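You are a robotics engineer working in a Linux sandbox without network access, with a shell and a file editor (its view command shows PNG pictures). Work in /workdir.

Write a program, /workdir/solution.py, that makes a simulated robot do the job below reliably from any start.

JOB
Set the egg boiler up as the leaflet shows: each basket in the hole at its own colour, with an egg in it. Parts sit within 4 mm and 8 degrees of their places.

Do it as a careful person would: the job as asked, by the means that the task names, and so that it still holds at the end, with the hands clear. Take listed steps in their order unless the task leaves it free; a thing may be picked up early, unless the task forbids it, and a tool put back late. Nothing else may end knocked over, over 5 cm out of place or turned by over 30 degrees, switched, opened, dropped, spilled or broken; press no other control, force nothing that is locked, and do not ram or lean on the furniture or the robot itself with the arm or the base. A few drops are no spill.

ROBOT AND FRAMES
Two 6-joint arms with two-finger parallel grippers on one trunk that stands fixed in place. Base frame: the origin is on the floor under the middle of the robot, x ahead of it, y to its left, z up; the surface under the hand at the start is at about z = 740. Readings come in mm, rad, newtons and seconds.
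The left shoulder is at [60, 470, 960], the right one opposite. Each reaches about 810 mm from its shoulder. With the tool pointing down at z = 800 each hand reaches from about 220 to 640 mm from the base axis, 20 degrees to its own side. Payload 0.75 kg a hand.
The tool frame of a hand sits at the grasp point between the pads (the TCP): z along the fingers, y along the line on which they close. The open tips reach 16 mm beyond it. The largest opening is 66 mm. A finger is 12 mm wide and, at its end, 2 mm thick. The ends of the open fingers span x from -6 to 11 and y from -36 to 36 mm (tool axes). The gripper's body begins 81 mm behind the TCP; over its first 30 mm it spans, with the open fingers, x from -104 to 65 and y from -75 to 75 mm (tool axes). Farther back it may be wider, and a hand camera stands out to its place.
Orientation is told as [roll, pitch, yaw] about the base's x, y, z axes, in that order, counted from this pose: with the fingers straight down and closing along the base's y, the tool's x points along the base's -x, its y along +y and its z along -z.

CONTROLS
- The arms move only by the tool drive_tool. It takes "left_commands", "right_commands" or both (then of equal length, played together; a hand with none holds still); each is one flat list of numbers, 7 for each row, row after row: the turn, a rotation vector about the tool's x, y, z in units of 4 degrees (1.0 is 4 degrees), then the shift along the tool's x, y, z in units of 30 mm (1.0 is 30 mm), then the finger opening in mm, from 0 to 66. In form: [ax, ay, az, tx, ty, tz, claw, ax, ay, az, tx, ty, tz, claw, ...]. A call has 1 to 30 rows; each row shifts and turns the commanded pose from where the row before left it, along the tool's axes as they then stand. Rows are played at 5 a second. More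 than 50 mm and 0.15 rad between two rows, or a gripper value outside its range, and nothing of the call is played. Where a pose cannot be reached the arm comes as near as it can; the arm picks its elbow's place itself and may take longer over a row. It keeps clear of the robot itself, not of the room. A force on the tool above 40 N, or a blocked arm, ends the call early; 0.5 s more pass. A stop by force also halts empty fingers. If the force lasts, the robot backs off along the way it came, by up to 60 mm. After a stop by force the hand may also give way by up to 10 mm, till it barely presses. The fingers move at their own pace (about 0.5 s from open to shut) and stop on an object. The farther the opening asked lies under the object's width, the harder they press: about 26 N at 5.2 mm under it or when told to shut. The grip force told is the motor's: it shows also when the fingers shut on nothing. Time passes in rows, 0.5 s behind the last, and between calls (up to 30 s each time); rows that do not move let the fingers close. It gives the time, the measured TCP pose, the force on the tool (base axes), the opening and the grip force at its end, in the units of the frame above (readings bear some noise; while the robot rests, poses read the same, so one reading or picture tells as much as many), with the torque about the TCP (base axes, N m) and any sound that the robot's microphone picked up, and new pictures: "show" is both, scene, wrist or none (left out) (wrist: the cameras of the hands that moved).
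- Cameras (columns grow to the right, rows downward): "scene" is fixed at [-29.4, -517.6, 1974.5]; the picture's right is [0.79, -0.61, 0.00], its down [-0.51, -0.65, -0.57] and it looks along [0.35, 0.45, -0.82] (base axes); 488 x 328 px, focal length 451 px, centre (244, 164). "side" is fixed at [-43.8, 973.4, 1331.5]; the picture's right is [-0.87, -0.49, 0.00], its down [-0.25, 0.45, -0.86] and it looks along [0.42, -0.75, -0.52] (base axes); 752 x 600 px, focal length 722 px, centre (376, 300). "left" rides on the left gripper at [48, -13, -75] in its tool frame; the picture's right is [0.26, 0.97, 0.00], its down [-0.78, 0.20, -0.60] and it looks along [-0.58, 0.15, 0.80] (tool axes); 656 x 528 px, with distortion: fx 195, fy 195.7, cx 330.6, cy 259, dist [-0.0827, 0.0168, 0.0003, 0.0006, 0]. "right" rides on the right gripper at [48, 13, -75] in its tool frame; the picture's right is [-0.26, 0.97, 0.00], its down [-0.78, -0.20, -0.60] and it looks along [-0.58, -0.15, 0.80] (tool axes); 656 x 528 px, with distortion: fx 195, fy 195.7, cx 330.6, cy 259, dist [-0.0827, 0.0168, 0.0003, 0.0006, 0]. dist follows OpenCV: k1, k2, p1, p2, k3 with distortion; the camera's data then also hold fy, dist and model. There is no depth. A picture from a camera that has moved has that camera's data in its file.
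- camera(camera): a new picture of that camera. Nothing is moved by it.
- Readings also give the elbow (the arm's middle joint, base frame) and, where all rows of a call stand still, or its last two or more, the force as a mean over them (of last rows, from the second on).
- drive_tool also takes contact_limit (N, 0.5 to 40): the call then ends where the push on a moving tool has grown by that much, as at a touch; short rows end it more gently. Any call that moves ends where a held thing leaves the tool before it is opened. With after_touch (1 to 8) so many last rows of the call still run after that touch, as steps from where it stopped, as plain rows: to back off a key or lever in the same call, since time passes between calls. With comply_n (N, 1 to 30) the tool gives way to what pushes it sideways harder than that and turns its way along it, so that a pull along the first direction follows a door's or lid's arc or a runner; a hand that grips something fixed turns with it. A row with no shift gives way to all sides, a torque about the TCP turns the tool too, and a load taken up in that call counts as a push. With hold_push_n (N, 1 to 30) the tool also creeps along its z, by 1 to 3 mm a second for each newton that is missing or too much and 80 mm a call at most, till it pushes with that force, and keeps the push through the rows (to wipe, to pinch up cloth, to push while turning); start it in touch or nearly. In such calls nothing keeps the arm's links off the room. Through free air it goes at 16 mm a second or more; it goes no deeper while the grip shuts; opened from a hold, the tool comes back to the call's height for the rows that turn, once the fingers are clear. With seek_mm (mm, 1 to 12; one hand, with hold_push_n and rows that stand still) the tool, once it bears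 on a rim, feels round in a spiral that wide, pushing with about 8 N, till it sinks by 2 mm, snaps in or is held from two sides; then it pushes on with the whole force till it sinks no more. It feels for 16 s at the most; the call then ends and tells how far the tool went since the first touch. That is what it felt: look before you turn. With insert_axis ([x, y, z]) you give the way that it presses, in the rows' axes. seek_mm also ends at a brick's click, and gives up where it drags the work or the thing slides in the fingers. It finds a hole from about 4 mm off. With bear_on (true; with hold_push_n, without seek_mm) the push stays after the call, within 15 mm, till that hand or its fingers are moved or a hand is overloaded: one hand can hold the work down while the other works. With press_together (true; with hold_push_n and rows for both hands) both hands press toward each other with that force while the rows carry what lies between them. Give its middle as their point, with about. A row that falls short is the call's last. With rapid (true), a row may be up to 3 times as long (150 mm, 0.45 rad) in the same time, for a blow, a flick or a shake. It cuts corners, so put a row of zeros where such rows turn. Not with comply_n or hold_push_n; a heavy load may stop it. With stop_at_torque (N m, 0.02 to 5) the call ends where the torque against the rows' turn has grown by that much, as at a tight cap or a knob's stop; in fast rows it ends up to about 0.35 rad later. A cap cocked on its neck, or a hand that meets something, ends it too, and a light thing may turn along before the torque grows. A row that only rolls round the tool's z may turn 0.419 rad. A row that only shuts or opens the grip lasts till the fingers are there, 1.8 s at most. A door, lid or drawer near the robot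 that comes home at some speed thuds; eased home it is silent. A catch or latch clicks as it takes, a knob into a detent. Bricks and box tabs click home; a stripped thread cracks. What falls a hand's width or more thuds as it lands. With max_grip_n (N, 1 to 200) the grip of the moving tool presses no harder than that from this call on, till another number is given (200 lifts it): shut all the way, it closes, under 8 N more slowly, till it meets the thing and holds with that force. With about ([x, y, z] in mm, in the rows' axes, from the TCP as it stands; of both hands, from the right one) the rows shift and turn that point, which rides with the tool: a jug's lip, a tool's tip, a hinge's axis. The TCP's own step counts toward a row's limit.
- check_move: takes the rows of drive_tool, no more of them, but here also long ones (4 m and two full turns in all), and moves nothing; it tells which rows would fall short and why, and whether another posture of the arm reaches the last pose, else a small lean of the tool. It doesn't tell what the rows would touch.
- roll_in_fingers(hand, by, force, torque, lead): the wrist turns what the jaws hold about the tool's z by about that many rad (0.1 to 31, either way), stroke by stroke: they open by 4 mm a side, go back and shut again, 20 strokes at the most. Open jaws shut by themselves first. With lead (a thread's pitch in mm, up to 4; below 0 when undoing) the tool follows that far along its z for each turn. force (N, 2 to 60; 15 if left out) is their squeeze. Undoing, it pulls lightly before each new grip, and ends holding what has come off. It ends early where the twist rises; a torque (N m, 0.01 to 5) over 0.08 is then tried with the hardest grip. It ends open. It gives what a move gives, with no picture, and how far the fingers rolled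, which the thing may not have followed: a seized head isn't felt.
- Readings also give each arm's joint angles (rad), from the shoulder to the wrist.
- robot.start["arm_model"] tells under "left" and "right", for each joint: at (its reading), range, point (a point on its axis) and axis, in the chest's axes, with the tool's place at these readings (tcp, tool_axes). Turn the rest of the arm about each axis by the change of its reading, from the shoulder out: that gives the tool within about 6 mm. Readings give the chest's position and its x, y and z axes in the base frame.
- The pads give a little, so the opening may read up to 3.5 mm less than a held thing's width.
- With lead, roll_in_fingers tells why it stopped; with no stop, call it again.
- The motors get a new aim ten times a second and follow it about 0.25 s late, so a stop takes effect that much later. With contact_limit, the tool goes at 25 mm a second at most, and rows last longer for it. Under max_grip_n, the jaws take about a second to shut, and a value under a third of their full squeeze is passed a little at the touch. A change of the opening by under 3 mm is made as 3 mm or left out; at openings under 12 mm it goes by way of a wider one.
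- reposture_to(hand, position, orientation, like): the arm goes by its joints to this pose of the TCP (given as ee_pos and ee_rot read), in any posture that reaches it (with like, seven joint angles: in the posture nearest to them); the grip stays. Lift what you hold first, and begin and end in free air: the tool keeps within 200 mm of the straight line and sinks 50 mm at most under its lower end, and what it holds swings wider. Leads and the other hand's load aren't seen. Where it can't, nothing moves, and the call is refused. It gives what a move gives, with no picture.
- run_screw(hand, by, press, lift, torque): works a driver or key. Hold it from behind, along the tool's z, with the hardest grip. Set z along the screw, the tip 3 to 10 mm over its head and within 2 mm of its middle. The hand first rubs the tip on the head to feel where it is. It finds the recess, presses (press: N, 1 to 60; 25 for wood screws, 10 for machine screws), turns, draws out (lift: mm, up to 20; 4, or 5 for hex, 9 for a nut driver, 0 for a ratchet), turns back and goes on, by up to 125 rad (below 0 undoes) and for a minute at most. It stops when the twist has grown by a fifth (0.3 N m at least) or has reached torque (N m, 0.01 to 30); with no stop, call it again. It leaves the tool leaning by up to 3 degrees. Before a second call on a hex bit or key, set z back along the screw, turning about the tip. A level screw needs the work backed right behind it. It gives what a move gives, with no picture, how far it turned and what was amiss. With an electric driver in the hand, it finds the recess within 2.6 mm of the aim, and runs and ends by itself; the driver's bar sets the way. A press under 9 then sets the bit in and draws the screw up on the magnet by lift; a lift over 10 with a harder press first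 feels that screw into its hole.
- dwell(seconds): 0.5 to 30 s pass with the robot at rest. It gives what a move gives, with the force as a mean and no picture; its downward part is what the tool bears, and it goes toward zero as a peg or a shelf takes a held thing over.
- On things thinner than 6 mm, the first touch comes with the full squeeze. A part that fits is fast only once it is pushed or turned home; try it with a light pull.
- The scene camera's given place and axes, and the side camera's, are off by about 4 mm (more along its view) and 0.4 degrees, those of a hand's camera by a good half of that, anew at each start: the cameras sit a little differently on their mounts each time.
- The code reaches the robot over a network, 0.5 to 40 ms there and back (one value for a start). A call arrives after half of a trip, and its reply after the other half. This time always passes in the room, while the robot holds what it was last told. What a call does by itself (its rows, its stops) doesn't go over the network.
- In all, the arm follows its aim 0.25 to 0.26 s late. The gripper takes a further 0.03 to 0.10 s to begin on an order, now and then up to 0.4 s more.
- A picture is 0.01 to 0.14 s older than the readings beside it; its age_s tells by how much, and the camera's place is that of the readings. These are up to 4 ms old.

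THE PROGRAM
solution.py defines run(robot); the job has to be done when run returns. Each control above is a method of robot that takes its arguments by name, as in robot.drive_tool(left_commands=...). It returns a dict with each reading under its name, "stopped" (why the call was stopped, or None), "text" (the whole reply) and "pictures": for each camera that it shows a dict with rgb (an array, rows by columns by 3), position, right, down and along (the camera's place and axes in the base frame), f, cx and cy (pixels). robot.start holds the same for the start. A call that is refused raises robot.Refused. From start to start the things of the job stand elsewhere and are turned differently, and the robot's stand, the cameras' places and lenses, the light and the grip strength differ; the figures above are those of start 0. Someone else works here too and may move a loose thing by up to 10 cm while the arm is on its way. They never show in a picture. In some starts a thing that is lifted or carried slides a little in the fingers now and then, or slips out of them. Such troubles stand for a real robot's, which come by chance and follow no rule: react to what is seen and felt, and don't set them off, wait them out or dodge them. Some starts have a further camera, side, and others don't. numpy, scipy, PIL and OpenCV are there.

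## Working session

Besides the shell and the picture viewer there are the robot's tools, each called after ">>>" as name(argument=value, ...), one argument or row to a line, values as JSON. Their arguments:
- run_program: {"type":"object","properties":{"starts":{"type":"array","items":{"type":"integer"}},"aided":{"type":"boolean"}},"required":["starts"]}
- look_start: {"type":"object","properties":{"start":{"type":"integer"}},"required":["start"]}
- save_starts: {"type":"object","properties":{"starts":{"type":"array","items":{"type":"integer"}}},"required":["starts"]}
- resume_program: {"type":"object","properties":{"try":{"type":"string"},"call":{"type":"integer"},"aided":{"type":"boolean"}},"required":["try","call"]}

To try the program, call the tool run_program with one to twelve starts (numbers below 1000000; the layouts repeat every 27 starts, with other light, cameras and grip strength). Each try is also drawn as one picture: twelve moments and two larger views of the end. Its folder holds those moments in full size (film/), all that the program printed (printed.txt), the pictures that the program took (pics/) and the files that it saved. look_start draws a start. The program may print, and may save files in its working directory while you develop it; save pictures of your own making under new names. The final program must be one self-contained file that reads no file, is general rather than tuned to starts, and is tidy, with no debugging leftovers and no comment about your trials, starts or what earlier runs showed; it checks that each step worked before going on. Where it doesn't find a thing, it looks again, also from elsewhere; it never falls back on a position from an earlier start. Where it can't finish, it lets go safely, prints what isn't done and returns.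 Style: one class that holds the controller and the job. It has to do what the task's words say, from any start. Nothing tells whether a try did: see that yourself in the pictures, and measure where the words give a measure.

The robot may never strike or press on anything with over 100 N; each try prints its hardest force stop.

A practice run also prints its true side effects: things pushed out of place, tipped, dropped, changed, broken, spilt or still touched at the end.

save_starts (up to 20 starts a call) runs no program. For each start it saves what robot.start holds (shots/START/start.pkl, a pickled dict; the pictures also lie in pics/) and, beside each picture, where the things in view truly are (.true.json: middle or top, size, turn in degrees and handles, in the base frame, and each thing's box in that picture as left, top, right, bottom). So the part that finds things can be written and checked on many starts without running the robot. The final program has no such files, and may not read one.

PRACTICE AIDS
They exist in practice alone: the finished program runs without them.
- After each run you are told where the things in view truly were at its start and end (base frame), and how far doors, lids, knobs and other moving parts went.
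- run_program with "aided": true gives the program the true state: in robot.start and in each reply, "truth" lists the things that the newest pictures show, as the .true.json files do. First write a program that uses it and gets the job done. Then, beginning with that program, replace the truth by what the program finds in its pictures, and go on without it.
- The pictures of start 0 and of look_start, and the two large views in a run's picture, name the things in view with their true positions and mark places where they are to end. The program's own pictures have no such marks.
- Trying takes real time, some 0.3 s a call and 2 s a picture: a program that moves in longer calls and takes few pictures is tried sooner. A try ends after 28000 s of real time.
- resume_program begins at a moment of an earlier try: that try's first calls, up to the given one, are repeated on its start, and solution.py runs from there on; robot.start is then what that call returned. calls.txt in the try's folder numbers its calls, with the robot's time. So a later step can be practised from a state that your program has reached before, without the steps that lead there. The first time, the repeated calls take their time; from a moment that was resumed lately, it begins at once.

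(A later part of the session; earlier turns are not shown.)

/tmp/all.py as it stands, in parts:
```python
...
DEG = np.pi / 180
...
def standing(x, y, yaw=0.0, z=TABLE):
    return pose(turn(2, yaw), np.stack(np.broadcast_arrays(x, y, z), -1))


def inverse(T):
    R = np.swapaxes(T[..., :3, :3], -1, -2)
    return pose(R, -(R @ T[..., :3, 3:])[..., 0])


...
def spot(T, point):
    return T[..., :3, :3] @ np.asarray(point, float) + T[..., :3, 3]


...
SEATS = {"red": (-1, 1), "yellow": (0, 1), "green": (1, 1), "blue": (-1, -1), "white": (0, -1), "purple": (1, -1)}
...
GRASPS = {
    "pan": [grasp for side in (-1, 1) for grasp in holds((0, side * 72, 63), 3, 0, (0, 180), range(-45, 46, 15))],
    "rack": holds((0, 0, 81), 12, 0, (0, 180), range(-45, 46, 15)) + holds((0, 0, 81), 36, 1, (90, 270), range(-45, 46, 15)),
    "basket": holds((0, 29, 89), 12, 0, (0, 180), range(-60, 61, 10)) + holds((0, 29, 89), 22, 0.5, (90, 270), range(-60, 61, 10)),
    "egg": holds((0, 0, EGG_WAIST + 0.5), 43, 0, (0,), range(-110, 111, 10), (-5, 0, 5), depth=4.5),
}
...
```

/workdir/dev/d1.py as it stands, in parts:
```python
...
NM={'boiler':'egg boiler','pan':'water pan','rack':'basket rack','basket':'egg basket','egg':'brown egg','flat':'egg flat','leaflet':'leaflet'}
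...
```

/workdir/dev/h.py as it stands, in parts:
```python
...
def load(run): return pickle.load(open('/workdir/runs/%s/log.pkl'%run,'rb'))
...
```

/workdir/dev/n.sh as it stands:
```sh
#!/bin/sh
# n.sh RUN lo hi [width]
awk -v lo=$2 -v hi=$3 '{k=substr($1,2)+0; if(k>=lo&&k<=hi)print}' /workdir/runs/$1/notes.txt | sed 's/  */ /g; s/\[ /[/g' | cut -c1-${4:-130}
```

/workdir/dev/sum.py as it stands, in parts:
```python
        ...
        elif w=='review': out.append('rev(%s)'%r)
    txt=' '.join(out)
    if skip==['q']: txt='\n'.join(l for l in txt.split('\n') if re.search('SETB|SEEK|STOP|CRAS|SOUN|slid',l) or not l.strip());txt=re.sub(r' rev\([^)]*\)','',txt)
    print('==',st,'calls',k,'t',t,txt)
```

>>> run_program(
  starts=[56,59,60,61,62,64,65,66,67,69,70,71],
  aided=true,
)

```text
start 56: the program ran to its end; ended at 1059 s after 840 calls; force stops 0; side effects: none; picture: runs/011_start56/film.png
truly, at the start (base frame, mm): egg boiler middle [495.0, 113.0, 774.0], turned -80.0 degrees; water pan middle [554.0, 456.0, 775.0], turned 24.0 degrees; basket rack middle [322.0, 395.0, 786.0], turned -79.0 degrees; egg basket middle [292.0, 11.0, 791.0], turned 173.0 degrees; egg basket middle [321.0, -179.0, 791.0], turned -78.0 degrees; egg basket middle [316.0, 228.0, 791.0], turned -82.0 degrees; egg basket middle [331.0, -313.0, 791.0], turned -112.0 degrees; egg basket middle [285.0, 102.0, 791.0], turned 146.0 degrees; egg basket middle [330.0, -102.0, 791.0], turned -101.0 degrees; brown egg middle [444.0, -90.0, 772.0], turned -96.0 degrees; brown egg middle [437.0, -156.0, 772.0], turned -96.0 degrees; brown egg middle [436.0, -304.0, 768.0], turned 174.0 degrees; brown egg middle [613.0, -107.0, 768.0], turned 39.0 degrees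; brown egg middle [667.0, -190.0, 768.0], turned -29.0 degrees; brown egg middle [618.0, -293.0, 768.0], turned 149.0 degrees; egg flat middle [470.0, -159.0, 749.0], turned -96.0 degrees
truly, at the end (base frame, mm): egg boiler middle [495.0, 113.0, 774.0], turned -80.0 degrees; water pan middle [496.0, 113.0, 795.0], turned 100.0 degrees; basket rack middle [495.0, 114.0, 810.0], turned 100.0 degrees; egg basket middle [521.0, 183.0, 815.0], turned -80.0 degrees; egg basket middle [532.0, 121.0, 815.0], turned -81.0 degrees; egg basket middle [545.0, 58.0, 815.0], turned -80.0 degrees; egg basket middle [445.0, 170.0, 815.0], turned 99.0 degrees; egg basket middle [456.0, 107.0, 815.0], turned 99.0 degrees; egg basket middle [468.0, 46.0, 815.0], turned 100.0 degrees; brown egg middle [517.0, 182.0, 796.0], turned -44.0 degrees; brown egg middle [541.0, 58.0, 796.0], turned -152.0 degrees; brown egg middle [474.0, 47.0, 796.0], turned 18.0 degrees; brown egg middle [448.0, 171.0, 796.0], turned 11.0 degrees; brown egg middle [527.0, 120.0, 796.0], turned 90.0 degrees; brown egg middle [461.0, 108.0, 796.0], turned 52.0 degrees

start 59: the program ran to its end; ended at 1250 s after 971 calls; force stops 0; side effects: none; picture: runs/011_start59/film.png
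truly, at the start (base frame, mm): egg boiler middle [448.0, 185.0, 774.0], turned -90.0 degrees; water pan middle [501.0, 455.0, 775.0], turned -93.0 degrees; basket rack middle [302.0, 519.0, 786.0], turned -94.0 degrees; egg basket middle [295.0, 102.0, 791.0], turned 50.0 degrees; egg basket middle [329.0, -101.0, 791.0], turned -91.0 degrees; egg basket middle [305.0, 362.0, 791.0], turned -84.0 degrees; egg basket middle [302.0, -227.0, 791.0], turned 26.0 degrees; egg basket middle [279.0, 200.0, 791.0], turned -90.0 degrees; egg basket middle [343.0, 0.0, 791.0], turned 144.0 degrees; brown egg middle [438.0, 35.0, 764.0], turned -157.0 degrees; brown egg middle [467.0, -90.0, 772.0], turned -90.0 degrees; brown egg middle [474.0, -243.0, 768.0], turned 27.0 degrees; brown egg middle [533.0, -24.0, 772.0], turned -90.0 degrees; brown egg middle [651.0, -61.0, 768.0], turned -147.0 degrees; brown egg middle [603.0, -157.0, 768.0], turned 174.0 degrees; egg flat middle [500.0, -90.0, 749.0], turned -90.0 degrees
truly, at the end (base frame, mm): egg boiler middle [448.0, 185.0, 774.0], turned -90.0 degrees; water pan middle [449.0, 186.0, 795.0], turned -90.0 degrees; basket rack middle [447.0, 186.0, 810.0], turned -90.0 degrees; egg basket middle [487.0, 248.0, 815.0], turned -89.0 degrees; egg basket middle [486.0, 186.0, 815.0], turned -91.0 degrees; egg basket middle [486.0, 123.0, 815.0], turned -89.0 degrees; egg basket middle [408.0, 249.0, 815.0], turned 94.0 degrees; egg basket middle [408.0, 186.0, 815.0], turned 91.0 degrees; egg basket middle [409.0, 124.0, 815.0], turned 89.0 degrees; brown egg middle [482.0, 248.0, 796.0], turned 171.0 degrees; brown egg middle [412.0, 249.0, 796.0], turned -20.0 degrees; brown egg middle [482.0, 185.0, 796.0],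 turned -19.0 degrees; brown egg middle [482.0, 124.0, 796.0], turned 4.0 degrees; brown egg middle [414.0, 124.0, 796.0], turned 174.0 degrees; brown egg middle [414.0, 186.0, 796.0], turned 10.0 degrees

start 60: the program ran to its end; ended at 1258 s after 1000 calls; force stops 0; side effects: none; picture: runs/011_start60/film.png
truly, at the start (base frame, mm): egg boiler middle [539.0, 179.0, 774.0], turned -171.0 degrees; water pan middle [551.0, 437.0, 775.0], turned -84.0 degrees; basket rack middle [364.0, 453.0, 786.0], turned -97.0 degrees; egg basket middle [333.0, 56.0, 791.0], turned -87.0 degrees; egg basket middle [406.0, -128.0, 791.0], turned -113.0 degrees; egg basket middle [310.0, 271.0, 791.0], turned -83.0 degrees; egg basket middle [324.0, -219.0, 791.0], turned -70.0 degrees; egg basket middle [328.0, 150.0, 791.0], turned -97.0 degrees; egg basket middle [369.0, -43.0, 791.0], turned 163.0 degrees; brown egg middle [581.0, 16.0, 768.0], turned 169.0 degrees; brown egg middle [517.0, -140.0, 772.0], turned -90.0 degrees; brown egg middle [496.0, -303.0, 768.0], turned -83.0 degrees; brown egg middle [650.0, -120.0, 768.0], turned 70.0 degrees; brown egg middle [583.0, -140.0, 772.0], turned -90.0 degrees; brown egg middle [611.0, -288.0, 761.0], turned -2.0 degrees; egg flat middle [550.0, -140.0, 749.0], turned -90.0 degrees
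truly, at the end (base frame, mm): egg boiler middle [539.0, 179.0, 774.0], turned -171.0 degrees; water pan middle [538.0, 178.0, 795.0], turned -171.0 degrees; basket rack middle [539.0, 179.0, 810.0], turned 8.0 degrees; egg basket middle [607.0, 150.0, 815.0], turned -171.0 degrees; egg basket middle [545.0, 141.0, 815.0], turned -169.0 degrees; egg basket middle [483.0, 131.0, 815.0], turned -170.0 degrees; egg basket middle [596.0, 226.0, 815.0], turned 6.0 degrees; egg basket middle [532.0, 216.0, 815.0], turned 10.0 degrees; egg basket middle [470.0, 209.0, 815.0], turned 8.0 degrees; brown egg middle [606.0, 155.0, 796.0], turned -75.0 degrees; brown egg middle [481.0, 135.0, 796.0], turned 93.0 degrees; brown egg middle [545.0, 146.0, 796.0], turned 143.0 degrees; brown egg middle [471.0, 204.0, 796.0], turned -66.0 degrees; brown egg middle [596.0, 221.0, 796.0], turned 70.0 degrees; brown egg middle [534.0, 211.0, 796.0], turned 46.0 degrees

start 61: the program ran to its end; ended at 1400 s after 1057 calls; force stops 0; side effects: none; picture: runs/011_start61/film.png
truly, at the start (base frame, mm): egg boiler middle [539.0, 152.0, 774.0], turned -96.0 degrees; water pan middle [567.0, 452.0, 775.0], turned 84.0 degrees; basket rack middle [371.0, 413.0, 786.0], turned 101.0 degrees; egg basket middle [380.0, 66.0, 791.0], turned -92.0 degrees; egg basket middle [330.0, -162.0, 791.0], turned -56.0 degrees; egg basket middle [302.0, 236.0, 791.0], turned -94.0 degrees; egg basket middle [372.0, -315.0, 791.0], turned 6.0 degrees; egg basket middle [344.0, 154.0, 791.0], turned 175.0 degrees; egg basket middle [349.0, -78.0, 791.0], turned -83.0 degrees; brown egg middle [493.0, -27.0, 768.0], turned 159.0 degrees; brown egg middle [506.0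, -137.0, 772.0], turned -87.0 degrees; brown egg middle [471.0, -267.0, 768.0], turned -160.0 degrees; brown egg middle [614.0, -65.0, 768.0], turned -67.0 degrees; brown egg middle [572.0, -133.0, 772.0], turned -87.0 degrees; brown egg middle [656.0, -178.0, 768.0], turned -30.0 degrees; egg flat middle [539.0, -135.0, 749.0], turned -87.0 degrees
truly, at the end (base frame, mm): egg boiler middle [539.0, 152.0, 774.0], turned -96.0 degrees; water pan middle [540.0, 151.0, 795.0], turned 84.0 degrees; basket rack middle [539.0, 152.0, 810.0], turned -95.0 degrees; egg basket middle [583.0, 212.0, 815.0], turned -97.0 degrees; egg basket middle [577.0, 149.0, 815.0], turned -98.0 degrees; egg basket middle [571.0, 86.0, 815.0], turned -96.0 degrees; egg basket middle [505.0, 219.0, 815.0], turned 86.0 degrees; egg basket middle [501.0, 155.0, 815.0], turned 85.0 degrees; egg basket middle [494.0, 94.0, 815.0], turned 82.0 degrees; brown egg middle [577.0, 212.0, 796.0], turned -147.0 degrees; brown egg middle [567.0, 87.0, 796.0], turned -169.0 degrees; brown egg middle [572.0, 149.0, 796.0], turned 12.0 degrees; brown egg middle [509.0, 219.0, 796.0], turned 149.0 degrees; brown egg middle [500.0, 93.0, 796.0], turned 155.0 degrees; brown egg middle [506.0, 155.0, 796.0], turned -27.0 degrees

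start 62: the program ran to its end; ended at 1134 s after 901 calls; force stops 0; side effects: none; picture: runs/011_start62/film.png
truly, at the start (base frame, mm): egg boiler middle [534.0, 240.0, 774.0], turned -72.0 degrees; water pan middle [582.0, 554.0, 775.0], turned 90.0 degrees; basket rack middle [375.0, 526.0, 786.0], turned -109.0 degrees; egg basket middle [338.0, 123.0, 791.0], turned 159.0 degrees; egg basket middle [338.0, -40.0, 791.0], turned 151.0 degrees; egg basket middle [323.0, 358.0, 791.0], turned -147.0 degrees; egg basket middle [461.0, -195.0, 791.0], turned -173.0 degrees; egg basket middle [308.0, 258.0, 791.0], turned -78.0 degrees; egg basket middle [389.0, 41.0, 791.0], turned -95.0 degrees; brown egg middle [533.0, 36.0, 772.0], turned -88.0 degrees; brown egg middle [536.0, -30.0, 772.0], turned -88.0 degrees; brown egg middle [385.0, -130.0, 768.0], turned -167.0 degrees; brown egg middle [599.0, 38.0, 772.0], turned -88.0 degrees; brown egg middle [601.0, -28.0, 772.0], turned -88.0 degrees; brown egg middle [537.0, -225.0, 768.0], turned -100.0 degrees; paddle wheel middle [380.0, -755.0, 760.0], turned -90.0 degrees
truly, at the end (base frame, mm): egg boiler middle [534.0, 240.0, 774.0], turned -72.0 degrees; water pan middle [534.0, 240.0, 795.0], turned 107.0 degrees; basket rack middle [534.0, 241.0, 810.0], turned -73.0 degrees; egg basket middle [552.0, 312.0, 815.0], turned -71.0 degrees; egg basket middle [571.0, 252.0, 815.0], turned -72.0 degrees; egg basket middle [590.0, 192.0, 815.0], turned -73.0 degrees; egg basket middle [477.0, 289.0, 815.0], turned 107.0 degrees; egg basket middle [497.0, 229.0, 815.0], turned 108.0 degrees; egg basket middle [515.0, 169.0, 815.0], turned 108.0 degrees; brown egg middle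 [548.0, 310.0, 796.0], turned 22.0 degrees; brown egg middle [483.0, 290.0, 796.0], turned 138.0 degrees; brown egg middle [587.0, 191.0, 796.0], turned 120.0 degrees; brown egg middle [519.0, 172.0, 796.0], turned -143.0 degrees; brown egg middle [567.0, 251.0, 796.0], turned 91.0 degrees; brown egg middle [502.0, 231.0, 796.0], turned -143.0 degrees

start 64: the program ran to its end; ended at 1167 s after 898 calls; force stops 0; side effects: none; picture: runs/011_start64/film.png
truly, at the start (base frame, mm): egg boiler middle [477.0, 181.0, 774.0], turned -96.0 degrees; water pan middle [557.0, 532.0, 775.0], turned 83.0 degrees; basket rack middle [322.0, 502.0, 786.0], turned -110.0 degrees; egg basket middle [315.0, 89.0, 791.0], turned -95.0 degrees; egg basket middle [347.0, -127.0, 791.0], turned -150.0 degrees; egg basket middle [270.0, 310.0, 791.0], turned -157.0 degrees; egg basket middle [295.0, -252.0, 791.0], turned -144.0 degrees; egg basket middle [307.0, 192.0, 791.0], turned 73.0 degrees; egg basket middle [313.0, -9.0, 791.0], turned 82.0 degrees; brown egg middle [460.0, -15.0, 772.0], turned -94.0 degrees; brown egg middle [522.0, -84.0, 772.0], turned -39.0 degrees; brown egg middle [451.0, -256.0, 768.0], turned -99.0 degrees; brown egg middle [593.0, -33.0, 768.0], turned 41.0 degrees; brown egg middle [624.0, -126.0, 768.0], turned -11.0 degrees; brown egg middle [534.0, -265.0, 768.0], turned 78.0 degrees; egg flat middle [489.0, -83.0, 749.0], turned -94.0 degrees
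truly, at the end (base frame, mm): egg boiler middle [477.0, 181.0, 774.0], turned -96.0 degrees; water pan middle [478.0, 182.0, 795.0], turned 84.0 degrees; basket rack middle [477.0, 182.0, 810.0], turned -95.0 degrees; egg basket middle [521.0, 242.0, 815.0], turned -96.0 degrees; egg basket middle [515.0, 177.0, 815.0], turned -96.0 degrees; egg basket middle [510.0, 116.0, 815.0], turned -98.0 degrees; egg basket middle [443.0, 249.0, 815.0], turned 85.0 degrees; egg basket middle [438.0, 186.0, 815.0], turned 87.0 degrees; egg basket middle [433.0, 123.0, 815.0], turned 84.0 degrees; brown egg middle [516.0, 241.0, 796.0], turned -35.0 degrees; brown egg middle [506.0, 116.0, 796.0], turned -80.0 degrees; brown egg middle [510.0, 178.0, 796.0], turned -173.0 degrees; brown egg middle [448.0, 248.0, 796.0], turned -17.0 degrees; brown egg middle [438.0, 123.0, 796.0], turned 42.0 degrees; brown egg middle [443.0, 185.0, 796.0], turned -97.0 degrees
Not done: egg 6 is not in its place in blue.

start 65: the program ran to its end; ended at 1936 s after 1069 calls; force stops 0; side effects: none; picture: runs/011_start65/film.png
truly, at the start (base frame, mm): egg boiler middle [488.0, 200.0, 774.0], turned -95.0 degrees; water pan middle [571.0, 546.0, 775.0], turned -178.0 degrees; basket rack middle [330.0, 515.0, 786.0], turned -80.0 degrees; egg basket middle [305.0, 106.0, 791.0], turned -87.0 degrees; egg basket middle [358.0, -110.0, 791.0], turned 104.0 degrees; egg basket middle [279.0, 282.0, 791.0], turned -106.0 degrees; egg basket middle [348.0, -261.0, 791.0], turned 61.0 degrees; egg basket middle [326.0, 196.0, 791.0], turned -117.0 degrees; egg basket middle [374.0, 17.0, 791.0], turned 167.0 degrees; brown egg middle [467.0, -24.0, 772.0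], turned -90.0 degrees; brown egg middle [467.0, -90.0, 772.0], turned -90.0 degrees; brown egg middle [456.0, -232.0, 768.0], turned -115.0 degrees; brown egg middle [576.0, 27.0, 768.0], turned 13.0 degrees; brown egg middle [697.0, -82.0, 768.0], turned 95.0 degrees; brown egg middle [612.0, -179.0, 761.0], turned -89.0 degrees; egg flat middle [500.0, -90.0, 749.0], turned -90.0 degrees
truly, at the end (base frame, mm): egg boiler middle [488.0, 200.0, 774.0], turned -95.0 degrees; water pan middle [487.0, 198.0, 795.0], turned 85.0 degrees; basket rack middle [488.0, 199.0, 810.0], turned 85.0 degrees; egg basket middle [531.0, 258.0, 815.0], turned -95.0 degrees; egg basket middle [526.0, 195.0, 815.0], turned -96.0 degrees; egg basket middle [522.0, 132.0, 815.0], turned -97.0 degrees; egg basket middle [455.0, 266.0, 815.0], turned 85.0 degrees; egg basket middle [449.0, 201.0, 815.0], turned 85.0 degrees; egg basket middle [444.0, 139.0, 815.0], turned 86.0 degrees; brown egg middle [526.0, 258.0, 796.0], turned 10.0 degrees; brown egg middle [292.0, 163.0, 768.0], turned -108.0 degrees; brown egg middle [456.0, -232.0, 768.0], turned -115.0 degrees; brown egg middle [576.0, 27.0, 768.0], turned 13.0 degrees; brown egg middle [697.0, -82.0, 768.0], turned 95.0 degrees; brown egg middle [612.0, -179.0, 761.0], turned -89.0 degrees
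Not done: pan is not in its place in boiler.
Not done: rack is not in its place in pan.
Not done: red is not in its place in rack.
Not done: yellow is not in its place in rack.
Not done: green is not in its place in rack.
Not done: blue is not in its place in rack.
Not done: white is not in its place in rack.
Not done: purple is not in its place in rack.
Not done: egg 2 is not in its place in red.
Not done: egg 1 is not in its place in green.
Not done: egg 4 is not in its place in blue.
Not done: egg 6 is not in its place in purple.
Not done: egg 3 is not in its place in yellow.
Not done: egg 5 is not in its place in white.

start 66: the program ran to its end; ended at 1235 s after 944 calls; force stops 1, the hardest at 41 N; side effects: none; picture: runs/011_start66/film.png
truly, at the start (base frame, mm): egg boiler middle [548.0, 162.0, 774.0], turned -103.0 degrees; water pan middle [641.0, 494.0, 775.0], turned 12.0 degrees; basket rack middle [347.0, 445.0, 786.0], turned -94.0 degrees; egg basket middle [365.0, 15.0, 791.0], turned -107.0 degrees; egg basket middle [394.0, -148.0, 791.0], turned -89.0 degrees; egg basket middle [364.0, 283.0, 791.0], turned -74.0 degrees; egg basket middle [345.0, -231.0, 791.0], turned -87.0 degrees; egg basket middle [330.0, 136.0, 791.0], turned 34.0 degrees; egg basket middle [391.0, -74.0, 791.0], turned -84.0 degrees; brown egg middle [462.0, -36.0, 768.0], turned 83.0 degrees; brown egg middle [517.0, -140.0, 772.0], turned -90.0 degrees; brown egg middle [467.0, -238.0, 768.0], turned -155.0 degrees; brown egg middle [654.0, -104.0, 768.0], turned 176.0 degrees; brown egg middle [583.0, -140.0, 772.0], turned -90.0 degrees; brown egg middle [545.0, -287.0, 768.0], turned -152.0 degrees; egg flat middle [550.0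, -140.0, 749.0], turned -90.0 degrees
truly, at the end (base frame, mm): egg boiler middle [551.0, 161.0, 774.0], turned -103.0 degrees; water pan middle [552.0, 160.0, 795.0], turned 77.0 degrees; basket rack middle [550.0, 160.0, 810.0], turned 77.0 degrees; egg basket middle [601.0, 213.0, 815.0], turned -104.0 degrees; egg basket middle [588.0, 152.0, 815.0], turned -101.0 degrees; egg basket middle [574.0, 90.0, 815.0], turned -105.0 degrees; egg basket middle [527.0, 230.0, 815.0], turned 78.0 degrees; egg basket middle [513.0, 168.0, 815.0], turned 79.0 degrees; egg basket middle [500.0, 108.0, 815.0], turned 76.0 degrees; brown egg middle [596.0, 213.0, 796.0], turned 141.0 degrees; brown egg middle [570.0, 90.0, 796.0], turned -164.0 degrees; brown egg middle [505.0, 107.0, 796.0], turned -50.0 degrees; brown egg middle [583.0, 153.0, 796.0], turned -147.0 degrees; brown egg middle [532.0, 229.0, 796.0], turned 117.0 degrees; brown egg middle [518.0, 167.0, 796.0], turned 2.0 degrees

start 67: the program ran to its end; ended at 991 s after 814 calls; force stops 0; side effects: none; picture: runs/011_start67/film.png
truly, at the start (base frame, mm): egg boiler middle [535.0, 208.0, 774.0], turned 173.0 degrees; water pan middle [533.0, 497.0, 775.0], turned 90.0 degrees; basket rack middle [359.0, 555.0, 786.0], turned -86.0 degrees; egg basket middle [327.0, 129.0, 791.0], turned 127.0 degrees; egg basket middle [352.0, -36.0, 791.0], turned -98.0 degrees; egg basket middle [380.0, 376.0, 791.0], turned -106.0 degrees; egg basket middle [332.0, -118.0, 791.0], turned -76.0 degrees; egg basket middle [332.0, 214.0, 791.0], turned -88.0 degrees; egg basket middle [413.0, 46.0, 791.0], turned -86.0 degrees; brown egg middle [503.0, 20.0, 772.0], turned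 -86.0 degrees; brown egg middle [507.0, -46.0, 772.0], turned -86.0 degrees; brown egg middle [434.0, -132.0, 768.0], turned -140.0 degrees; brown egg middle [569.0, 24.0, 772.0], turned -86.0 degrees; brown egg middle [670.0, -73.0, 768.0], turned 82.0 degrees; brown egg middle [619.0, -173.0, 768.0], turned 14.0 degrees; egg flat middle [540.0, -44.0, 749.0], turned -86.0 degrees
truly, at the end (base frame, mm): egg boiler middle [535.0, 208.0, 774.0], turned 173.0 degrees; water pan middle [536.0, 209.0, 795.0], turned -6.0 degrees; basket rack middle [535.0, 208.0, 810.0], turned 173.0 degrees; egg basket middle [593.0, 163.0, 815.0], turned 174.0 degrees; egg basket middle [531.0, 169.0, 815.0], turned 174.0 degrees; egg basket middle [468.0, 177.0, 815.0], turned 171.0 degrees; egg basket middle [603.0, 240.0, 815.0], turned -5.0 degrees; egg basket middle [541.0, 247.0, 815.0], turned -6.0 degrees; egg basket middle [477.0, 254.0, 815.0], turned -6.0 degrees; brown egg middle [594.0, 168.0, 796.0], turned -127.0 degrees; brown egg middle [603.0, 235.0, 796.0], turned 133.0 degrees; brown egg middle [476.0, 249.0, 796.0], turned 94.0 degrees; brown egg middle [467.0, 181.0, 796.0], turned -160.0 degrees; brown egg middle [532.0, 174.0, 796.0], turned 159.0 degrees; brown egg middle [540.0, 242.0, 796.0], turned -168.0 degrees

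start 69: the program ran to its end; ended at 1514 s after 1141 calls; force stops 1, the hardest at 40 N; side effects: none; picture: runs/011_start69/film.png
truly, at the start (base frame, mm): egg boiler middle [543.0, 157.0, 774.0], turned -87.0 degrees; water pan middle [725.0, 475.0, 775.0], turned 22.0 degrees; basket rack middle [404.0, 488.0, 786.0], turned -73.0 degrees; egg basket middle [347.0, 13.0, 791.0], turned 177.0 degrees; egg basket middle [386.0, -164.0, 791.0], turned -135.0 degrees; egg basket middle [326.0, 314.0, 791.0], turned 146.0 degrees; egg basket middle [379.0, -299.0, 791.0], turned 31.0 degrees; egg basket middle [328.0, 144.0, 791.0], turned -13.0 degrees; egg basket middle [378.0, -71.0, 791.0], turned -106.0 degrees; brown egg middle [472.0, -81.0, 768.0], turned 6.0 degrees; brown egg middle [517.0, -140.0, 772.0], turned -90.0 degrees; brown egg middle [495.0, -282.0, 768.0], turned 32.0 degrees; brown egg middle [544.0, 0.0, 761.0], turned 7.0 degrees; brown egg middle [670.0, -151.0, 768.0], turned -112.0 degrees; brown egg middle [690.0, -277.0, 768.0], turned -10.0 degrees; egg flat middle [550.0, -140.0, 749.0], turned -90.0 degrees
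truly, at the end (base frame, mm): egg boiler middle [543.0, 157.0, 774.0], turned -87.0 degrees; water pan middle [542.0, 158.0, 795.0], turned 93.0 degrees; basket rack middle [542.0, 156.0, 810.0], turned 93.0 degrees; egg basket middle [576.0, 221.0, 815.0], turned -88.0 degrees; egg basket middle [580.0, 159.0, 815.0], turned -83.0 degrees; egg basket middle [584.0, 95.0, 815.0], turned -87.0 degrees; egg basket middle [499.0, 215.0, 815.0], turned 96.0 degrees; egg basket middle [503.0, 152.0, 815.0], turned 95.0 degrees; egg basket middle [507.0, 90.0, 815.0], turned 94.0 degrees; brown egg middle [571.0, 220.0, 796.0], turned -151.0 degrees; brown egg middle [505.0, 216.0, 796.0], turned 71.0 degrees; brown egg middle [574.0, 159.0, 796.0], turned -2.0 degrees; brown egg middle [580.0, 96.0, 796.0], turned 70.0 degrees; brown egg middle [511.0, 90.0, 796.0], turned -114.0 degrees; brown egg middle [509.0, 152.0, 796.0], turned -19.0 degrees

start 70: the program ran to its end; ended at 1498 s after 1193 calls; force stops 0; side effects: none; picture: runs/011_start70/film.png
truly, at the start (base frame, mm): egg boiler middle [512.0, 271.0, 774.0], turned -2.0 degrees; water pan middle [596.0, 540.0, 775.0], turned -87.0 degrees; basket rack middle [394.0, 543.0, 786.0], turned -122.0 degrees; egg basket middle [324.0, 165.0, 791.0], turned -106.0 degrees; egg basket middle [320.0, 63.0, 791.0], turned -4.0 degrees; egg basket middle [329.0, 360.0, 791.0], turned 21.0 degrees; egg basket middle [418.0, -208.0, 791.0], turned 107.0 degrees; egg basket middle [319.0, 249.0, 791.0], turned -88.0 degrees; egg basket middle [409.0, 106.0, 791.0], turned 173.0 degrees; brown egg middle [488.0, 116.0, 761.0], turned -177.0 degrees; brown egg middle [510.0, -33.0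, 772.0], turned -88.0 degrees; brown egg middle [512.0, -99.0, 772.0], turned -88.0 degrees; brown egg middle [652.0, 115.0, 768.0], turned 18.0 degrees; brown egg middle [576.0, -32.0, 772.0], turned -88.0 degrees; brown egg middle [680.0, -90.0, 768.0], turned 61.0 degrees; egg flat middle [543.0, -32.0, 749.0], turned -88.0 degrees
truly, at the end (base frame, mm): egg boiler middle [512.0, 271.0, 774.0], turned -2.0 degrees; water pan middle [511.0, 271.0, 795.0], turned 179.0 degrees; basket rack middle [511.0, 271.0, 810.0], turned 178.0 degrees; egg basket middle [450.0, 313.0, 815.0], turned -3.0 degrees; egg basket middle [512.0, 310.0, 815.0], turned -5.0 degrees; egg basket middle [575.0, 309.0, 815.0], turned 2.0 degrees; egg basket middle [447.0, 234.0, 815.0], turned 179.0 degrees; egg basket middle [508.0, 233.0, 815.0], turned 180.0 degrees; egg basket middle [572.0, 231.0, 815.0], turned 177.0 degrees; brown egg middle [450.0, 308.0, 796.0], turned -138.0 degrees; brown egg middle [576.0, 303.0, 796.0], turned 123.0 degrees; brown egg middle [512.0, 306.0, 796.0], turned -16.0 degrees; brown egg middle [447.0, 238.0, 796.0], turned -98.0 degrees; brown egg middle [573.0, 236.0, 796.0], turned 36.0 degrees; brown egg middle [508.0, 238.0, 796.0], turned 162.0 degrees

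start 71: the program ran to its end; ended at 885 s after 692 calls; force stops 0; side effects: none; picture: runs/011_start71/film.png
truly, at the start (base frame, mm): egg boiler middle [535.0, 342.0, 774.0], turned -84.0 degrees; water pan middle [588.0, 618.0, 775.0], turned -102.0 degrees; basket rack middle [381.0, 682.0, 786.0], turned -102.0 degrees; egg basket middle [358.0, 267.0, 791.0], turned -90.0 degrees; egg basket middle [400.0, 67.0, 791.0], turned 87.0 degrees; egg basket middle [367.0, 483.0, 791.0], turned -113.0 degrees; egg basket middle [408.0, -173.0, 791.0], turned -119.0 degrees; egg basket middle [322.0, 387.0, 791.0], turned -17.0 degrees; egg basket middle [330.0, 172.0, 791.0], turned 30.0 degrees; brown egg middle [512.0, 132.0, 772.0], turned -93.0 degrees; brown egg middle [509.0, 67.0, 772.0], turned -93.0 degrees; brown egg middle [396.0, -36.0, 768.0], turned 113.0 degrees; brown egg middle [682.0, 157.0, 768.0], turned 171.0 degrees; brown egg middle [701.0, 85.0, 768.0], turned 86.0 degrees; brown egg middle [642.0, -115.0, 768.0], turned 56.0 degrees; egg flat middle [542.0, 65.0, 749.0], turned -93.0 degrees
truly, at the end (base frame, mm): egg boiler middle [535.0, 342.0, 774.0], turned -84.0 degrees; water pan middle [535.0, 341.0, 795.0], turned -83.0 degrees; basket rack middle [536.0, 342.0, 810.0], turned -83.0 degrees; egg basket middle [568.0, 409.0, 815.0], turned -84.0 degrees; egg basket middle [575.0, 346.0, 815.0], turned -83.0 degrees; egg basket middle [582.0, 283.0, 815.0], turned -85.0 degrees; egg basket middle [490.0, 398.0, 815.0], turned 98.0 degrees; egg basket middle [498.0, 337.0, 815.0], turned 97.0 degrees; egg basket middle [506.0, 275.0, 815.0], turned 98.0 degrees; brown egg middle [563.0, 408.0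, 796.0], turned -45.0 degrees; brown egg middle [577.0, 283.0, 796.0], turned -75.0 degrees; brown egg middle [495.0, 399.0, 796.0], turned -17.0 degrees; brown egg middle [511.0, 276.0, 796.0], turned 117.0 degrees; brown egg middle [701.0, 85.0, 768.0], turned 86.0 degrees; brown egg middle [571.0, 345.0, 796.0], turned -112.0 degrees; paddle wheel middle [381.0, -655.0, 760.0], turned -90.0 degrees
Not done: egg 6 is not in its place in white.
```

```bash
cd /workdir && cp -r src old/src_v3 && cd dev && export OMP_NUM_THREADS=1 OPENBLAS_NUM_THREADS=1 && python3 - <<'E'
s=open('sum.py').read()
s=s.replace("    print('==',st,'calls',k,'t',t,*out)","""    txt=' '.join(out)
    if skip==['q']: txt='\\n'.join(l for l in txt.split('\\n') if re.search('SETB|SEEK|STOP|CRAS|SOUN|slid',l) or not l.strip());txt=re.sub(r' rev\\([^)]*\\)','',txt)
    print('==',st,'calls',k,'t',t,txt)""")
open('sum.py','w').write(s)
E
python3 sum.py 011 64,65,71,66,69 q | cut -c1-420
```

```text
== 64 calls 897 t 1162 
 19 pan>boi L3 c1 P STOP@39(clock: 96.2left_ee_pos: [493.1, 522.6, 9) SETB@39(stopped in row 5 (left hand): the held t) SEEK@39(pan True 92.23 0.59) SEEK@49(green True 0.00 0.00) 
 58 pan>boi L3 c1 slid@76(1,8,11) P b@92(1,1,0|8) ok(1.3,0) 
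 521 e6>blu R43 c8 slid@540(4,-1,-3) T 
 558 e6>blu L43 c4 P SETB@597(e6 does not show as expected) SEEK@597(e6 False 28.04 0.49) insp@604(e6) 
 604 e6>blu L43 cinf SETB@604(there is no way to move it) 
 608 e6>blu L43 cinf SETB@608(there is no way to move it) 
 608 e6>blu L43 cinf SETB@608(there is no way to move it) 
 608 e6>blu L43 cinf SETB@608(there is no way to move it) 
 608 e6>blu L43 cinf SETB@608(there is no way to move it) 
 608 e6>blu L43 cinf SETB@608(there is no way to move it) 
 608 e6>blu L43 cinf SETB@608(there is no way to move it) 
== 65 calls 1068 t 1930 
 19 pan>boi L3 c1 P slid@43(2,6,4) b@51(4,1,-1|2) ok(2.4,0) 
 58 rack>pan L12 c0 STOP@74(clock: 133.5left_ee_pos: [331.6, 513.7, ) SETB@74(stopped in row 4 (left hand): the held t) SEEK@74(rack True 204.12 0.83) 
 240 blue>rac R12 c3 T slid@260(0,1,6) 
 355 purple>rac L12 c0 P b@385(2,1,9|9) SETB@385(it does not go in) 
 497 green>rac L12 c1 P ok(1.0,2) SEEK@521(e5 False 32.68 0.15) insp@527(e5) SEEK@527(e6 False 16.22 0.13) insp@534(e6) 
 534 e5>gre R43 c8 SETB@536(e5 does not show as expected) SEEK@540(boiler False 26.83 0.11) SEEK@547(e1 False 0.00 0.00) insp@555(e1) SEEK@555(e3 False 0.00 0.00) insp@561(e3) SEEK@561(e5 False 51.71 0.10) insp@568(e5) SEEK@568(flat False 231.26 0.28) 
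 575 e5>gre R43 c8 SETB@577(e5 does not show as expected) SEEK@577(boiler False 34.23 0.24) SEEK@584(e5 False 0.00 0.00) insp@590(e5) SEEK@590(flat False 230.36 0.29) 
 597 e5>gre R43 c8 SETB@599(e5 does not show as expected) SEEK@599(boiler False 34.50 0.11) SEEK@607(e5 False 0.00 0.00) insp@613(e5) SEEK@613(flat False 230.85 0.28) 
 620 red>rac L12 c0 P ok(0.7,1) SEEK@646(e5 False 0.00 0.00) insp@652(e5) SEEK@652(flat False 230.95 0.27) 
 659 e5>gre R43 c8 SETB@661(e5 does not show as expected) SEEK@661(boiler False 25.00 0.07) SEEK@669(e5 False 0.00 0.00) insp@675(e5) SEEK@675(flat False 230.79 0.26) 
 705 green>rac L12 c1 P ok(2.1,3) SEEK@729(flat False 77.85 0.30) 
 761 e5>gre R43 c9 SETB@764(e5 does not show as expected) SEEK@764(boiler False 24.00 0.06) 
 772 e5>gre R43 c9 SETB@775(e5 does not show as expected) SEEK@775(boiler False 21.00 0.09) 
 783 e5>gre R43 c9 SETB@786(e5 does not show as expected) 
 786 e5>gre R43 c8 SETB@788(e5 does not show as expected) 
 788 e5>gre R43 c9 SETB@790(e5 does not show as expected) 
 827 e3>gre L43 c3 SETB@830(e3 does not show as expected) SEEK@830(e3 False 39.28 0.04) insp@838(e3) 
 838 e3>gre L43 c3 SETB@841(e3 does not show as expected) SEEK@841(e3 False 38.87 0.05) insp@849(e3) SEEK@849(e6 False 6.87 0.20) insp@855(e6) 
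 855 e3>gre L43 c3 SETB@858(e3 does not show as expected) SEEK@858(e3 False 39.34 0.04) insp@866(e3) SEEK@866(e6 False 5.69 0.17) insp@872(e6) 
 872 e3>gre L43 c3 SETB@875(e3 does not show as expected) SEEK@875(e3 False 38.71 0.03) insp@883(e3) 
 883 e3>gre L43 c3 SETB@886(e3 does not show as expected) SEEK@886(e3 False 39.22 0.04) insp@894(e3) SEEK@894(e6 False 4.35 0.18) insp@900(e6) 
 900 e3>gre L43 c3 SETB@903(e3 does not show as expected) SEEK@903(e6 False 32.36 0.23) insp@910(e6) 
 910 e3>gre L43 c3 SETB@913(e3 does not show as expected) SEEK@913(e6 False 29.32 0.28) insp@920(e6) 
 920 e3>gre L43 c3 P SETB@941(green does not show as expected) SEEK@941(pan False 42.00 0.21) SEEK@1003(e1 False 20.66 0.08) insp@1010(e1) SEEK@1010(e2 False 5.88 0.17) insp@1017(e2) SEEK@1017(e4 False 0.00 0.00) insp@1024(e4) T SEEK@1045(rack False 5.00 0.01) SEEK@1052(e1 False 0.00 0.00) insp@1060(e1) SEEK@1060(e2 False 0.00 0.00) insp@1068(e2)
== 71 calls 691 t 881 
 19 pan>boi L3 c1 slid@37(3,0,8) P b@51(2,4,-1|-1) ok(1.1,0) 
 463 e1>blu L43 c3 P SETB@502(e1 does not show as expected) SEEK@502(e1 False 28.26 0.61) insp@509(e1) 
 583 e6>yel L43 cinf SETB@583(there is no way to move it) 
 583 e6>yel L43 cinf SETB@583(there is no way to move it) 
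 583 e6>yel L43 cinf SETB@583(there is no way to move it) 
 583 e6>yel L43 cinf SETB@583(there is no way to move it) 
 583 e6>yel L43 cinf SETB@583(there is no way to move it) 
 583 e6>yel L43 cinf SETB@583(there is no way to move it) 
 583 e6>yel L43 cinf SETB@583(there is no way to move it) 
 583 e6>yel L43 cinf SETB@583(there is no way to move it) 
 583 e6>yel L43 cinf SETB@583(there is no way to move it) 
== 66 calls 943 t 1231 
 19 pan>boi L3 c1 SETB@22(pan does not show as expected) SEEK@22(pan False 116.03 0.10) 
 37 pan>boi L3 c1 P slid@60(-2,9,6) b@69(0,-2,2|8) STOP@70(clock: 146.0left_ee_pos: [481.6, 177.2, ) SETB@70(stopped in row 1 (left hand): the force ) 
 182 yellow>rac R12 c5 T slid@204(1,1,10) 
 263 green>rac L22 c2 slid@280(-3,-0,15) P ok(0.8,0) 
 426 purple>rac L12 c1 P slid@447(-1,1,7) b@461(-0,-1,2|8) ok(1.8,0) 
 755 e5>yel R43 c6 SETB@767(e5 does not show as expected) SEEK@771(e5 False 44.70 0.61) insp@777(e5) 
== 69 calls 1140 t 1509 
 19 pan>boi L3 c2 b@31(-1,-1,-4|-4) slid@38(-0,-5,3) P STOP@39(clock: 110.0left_ee_pos: [682.5, 536.5, ) SETB@39(stopped in row 6 (left hand): the arm wa) 
 39 pan>boi L3 c2 P STOP@40(clock: 111.9left_ee_pos: [663.6, 536.6, ) SETB@40(stopped in row 5 (left hand): the force ) 
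 144 yellow>rac L22 c4 P slid@171(0,1,4) ok(1.9,1) 
 784 e3>pur L43 c9 P SETB@824(purple does not show as expected) SEEK@828(purple False 28.83 0.30) 
 959 e1>yel L43 c2 b@972(-1,1,-3|-2) P slid@996(5,-1,-1) b@996(5,1,-0|-2) ok(2.0,0) 
 1041 e4>whi L43 c2 P SETB@1064(white does not show as expected) SEEK@1068(white False 22.00 0.38) 
```

```bash
cd /workdir/dev && export OMP_NUM_THREADS=1 OPENBLAS_NUM_THREADS=1 && ls ../runs/011_start56 && cat > fin.py <<'E'
from h import *
from d1 import NM
# final true state in the boiler frame
for st in sys.argv[2].split(','):
    f,L=load(sys.argv[1]+'_start'+st);got={}
    for e in L[::-1][:60]:
        tr=e.get('reply',{}).get('truth',[]);b=[t for t in tr if t['name']=='egg boiler']
        if not b or e['call']!='camera': continue
        b=b[0];B=standing(*b['centre'][:2],b['yaw']*DEG,0)
        for t in tr:
            kind={v:n for n,v in NM.items()}.get(t['name']);p=spot(inverse(B),t['centre'])
            if kind not in GRASPS or abs(p[0])>110 or abs(p[1])>80: continue
            n=min(SEATS,key=lambda n:np.linalg.norm(p[:2]-np.multiply(SEATS[n],(63,34))))
            home=np.multiply(SEATS[n],(63,39 if kind=='basket' else 34))*(kind in('egg','basket'))
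            got.setdefault((kind,n*(kind in('egg','basket'))),[np.linalg.norm(p[:2]-home),abs((t['yaw']-b['yaw']+90)%180-90)*(kind!='egg'),t['tilt'],abs(p[2]-dict(pan=795,rack=810,basket=815,egg=796)[kind])])
    print(st,len(got),*['%s %.1fmm y%d t%d z%d |'%(k,*np.max([v for (a,n),v in got.items() if a==k] or [[99]*4],0)) for k in GRASPS])
E
python3 fin.py 011 56,59,60,61,62,64,66,67,69,70,71; ./n.sh 011_start69 36 44 160; ./n.sh 011_start66 66 76 160; python3 - <<'E'
from h import *
for r,ks in(('011_start69',(39,40)),('011_start66',(70,))):
    f,L=load(r)
    for k in ks: R=L[k-1]['reply'];print(R['stopped'],R['left_ft_force'],R['left_ee_pos'],R['left_ee_rot'],R['left_gripper_width'])
    print([t for t in f['truth']+L[20]['reply']['truth'] if t['name']=='leaflet'],L[37]['before']['things']['leaflet'] if 'before' in L[37] else '')
E
```

```text
calls.txt
film
film.png
log.pkl
notes.txt
pics
printed.txt
solution.py
56 14 pan 1.0mm y0 t0 z0 | rack 1.0mm y0 t0 z0 | basket 1.9mm y1 t0 z0 | egg 3.2mm y0 t2 z0 |
59 14 pan 1.4mm y0 t0 z0 | rack 1.4mm y0 t0 z0 | basket 2.0mm y4 t0 z0 | egg 2.2mm y0 t2 z0 |
60 14 pan 1.4mm y0 t0 z0 | rack 0.0mm y1 t0 z0 | basket 1.8mm y3 t0 z0 | egg 1.6mm y0 t0 z0 |
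61 14 pan 1.4mm y0 t0 z0 | rack 0.0mm y1 t0 z0 | basket 2.0mm y2 t0 z0 | egg 2.9mm y0 t8 z0 |
62 14 pan 0.0mm y1 t0 z0 | rack 1.0mm y1 t0 z0 | basket 1.7mm y1 t0 z0 | egg 3.2mm y0 t2 z0 |
64 14 pan 1.4mm y0 t0 z0 | rack 1.0mm y1 t0 z0 | basket 2.8mm y3 t0 z0 | egg 2.1mm y0 t1 z0 |
66 14 pan 1.4mm y0 t0 z0 | rack 1.4mm y0 t0 z0 | basket 2.3mm y2 t0 z0 | egg 2.9mm y0 t2 z0 |
67 14 pan 1.4mm y1 t0 z0 | rack 0.0mm y0 t0 z0 | basket 1.4mm y2 t0 z0 | egg 1.6mm y0 t3 z0 |
69 14 pan 1.4mm y0 t0 z0 | rack 1.4mm y0 t0 z0 | basket 3.4mm y4 t0 z0 | egg 3.2mm y0 t1 z0 |
70 14 pan 1.0mm y1 t0 z0 | rack 1.0mm y0 t0 z0 | basket 2.8mm y4 t0 z0 | egg 3.0mm y0 t2 z0 |
71 13 pan 1.0mm y1 t0 z0 | rack 1.0mm y1 t0 z0 | basket 3.2mm y2 t0 z0 | egg 3.2mm y0 t1 z0 |
[36 106] hop l z763 err [-4.5 0.1 -8. ] [0.1 1.2 -0.5] trim [0.1 1.7 4.8]
[38 108] slid pan 0.48 0.62 0.12 0.20 [-0.1 -5.3 3.2 5.5 -0.5 0.8]
[38 108] look left pan:71/0.63 egg4:4/0.85
[38 108] place 5.19 boiler [0. 0. 20.]
[39 110] STOP clock: 110.0left_ee_pos: [682.5, 536.5, 863.0]left_ee_rot: [-0.056, 0.183, -2.807]left_ft_force: [2.4, 0.1, -1.8]left_torque: [0.14, 0.21, 0.02]le
[39 110] SETBACK stopped in row 6 (left hand): the arm was blocked; the commanded pose is now the measured one
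[39 110] route pan boiler left 1.88 3 [365.6 31. 7.1 71.3]
[39 110] place 5.19 boiler [0. 0. 20.]
[40 112] STOP clock: 111.9left_ee_pos: [663.6, 536.6, 841.8]left_ee_rot: [-0.084, 0.098, -2.815]left_ft_force: [-0.6, 0.8, -3.3]left_torque: [0.23, 0.17, 0.03]l
[40 112] SETBACK stopped in row 5 (left hand): the force on the tool passed its limit at 40 N (the readings are from after the stop); the commanded pose is now 
[41 113] hop l z773 err [2.2 0.2 1.5] [0.1 -0.4 -0.1] trim [-4.7 -0.1 -20.2]
[42 114] hop l z779 err [-0.6 0. -4.3] [0. 0.2 -0.1] trim [-6.1 -0.2 -20.8]
[43 115] hop l z791 err [-2.8 -0.1 -5.5] [0. 0.5 -0.1] trim [-5. -0.2 -15.4]
[44 117] route pan boiler left 1.80 3 [353.7 54.3 10. 71.9]
[44 117] place 5.19 boiler [0. 0. 20.]
[66 144] hop l z758 err [-2.1 -1.8 1.8] [0.9 4.8 -0.5] trim [10.8 -2.2 -3.7]
[67 144] hop l z758 err [-2.4 -2.4 1.8] [1. 4.8 -0.5] trim [11.4 -0.7 -5.2]
[68 145] hop l z758 err [-0.8 -2.6 1.1] [1. 4.1 -0.3] trim [12.6 0.7 -7. ]
[69 145] look left boil:46/0.82 pan:82/0.60 gree:4/0.69 whit:61/0.72
[69 145] bottom [0. -1.6 1.6] 7.64 [12.6 0.7 -7. ] [-26.0, 14.4, 24.1]
[70 146] STOP clock: 146.0left_ee_pos: [481.6, 177.2, 826.8]left_ee_rot: [-0.152, -0.018, 1.343]left_ft_force: [2.4, -1.9, -2.5]left_torque: [-0.08, -0.08, 0.01
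[70 146] SETBACK stopped in row 1 (left hand): the force on the tool passed its limit at 41 N (the readings are from after the stop); the commanded pose is now 
[71 147] hop l z761 err [0.8 -0.9 4. ] [-0.3 -0.4 0.2] trim [-4.8 3.3 -15.3]
[72 148] hop l z767 err [-1.1 -0.1 -0.8] [0. -0. 0.2] trim [-4.8 3.6 -18.4]
[73 149] hop l z779 err [-1.2 0.5 0.1] [0.1 -0.1 0.2] trim [-3.6 2.9 -16.9]
[74 151] route pan boiler left 0.56 3 [3.9 84. 1.5 1.3]
[74 151] place 1.56 boiler [0. 0. 20.]
stopped in row 6 (left hand): the arm was blocked; the commanded pose is now the measured one [2.4, 0.1, -1.8] [682.5, 536.5, 863.0] [-0.056, 0.183, -2.807] 2.7
stopped in row 5 (left hand): the force on the tool passed its limit at 40 N (the readings are from after the stop); the commanded pose is now the measured one [-0.6, 0.8, -3.3] [663.6, 536.6, 841.8] [-0.084, 0.098, -2.815] 2.7
[] {'name': 'leaflet', 'kind': 'leaflet', 'slot': slice(150, 156, None), 'pose': array([[ -0.  ,   1.  ,   0.  , 834.7 ],
       [ -1.  ,  -0.  ,  -0.  , 102.77],
       [ -0.  ,  -0.  ,   1.  , 740.69],
       [  0.  ,   0.  ,   0.  ,   1.  ]]), 'lost': False, 'holder': None, 'missed': False, 'vague': False, 'shown': np.float64(0.0), 'match': np.float64(0.0)}
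stopped in row 1 (left hand): the force on the tool passed its limit at 41 N (the readings are from after the stop); the commanded pose is now the measured one [2.4, -1.9, -2.5] [481.6, 177.2, 826.8] [-0.152, -0.018, 1.343] 4.0
[] 
```

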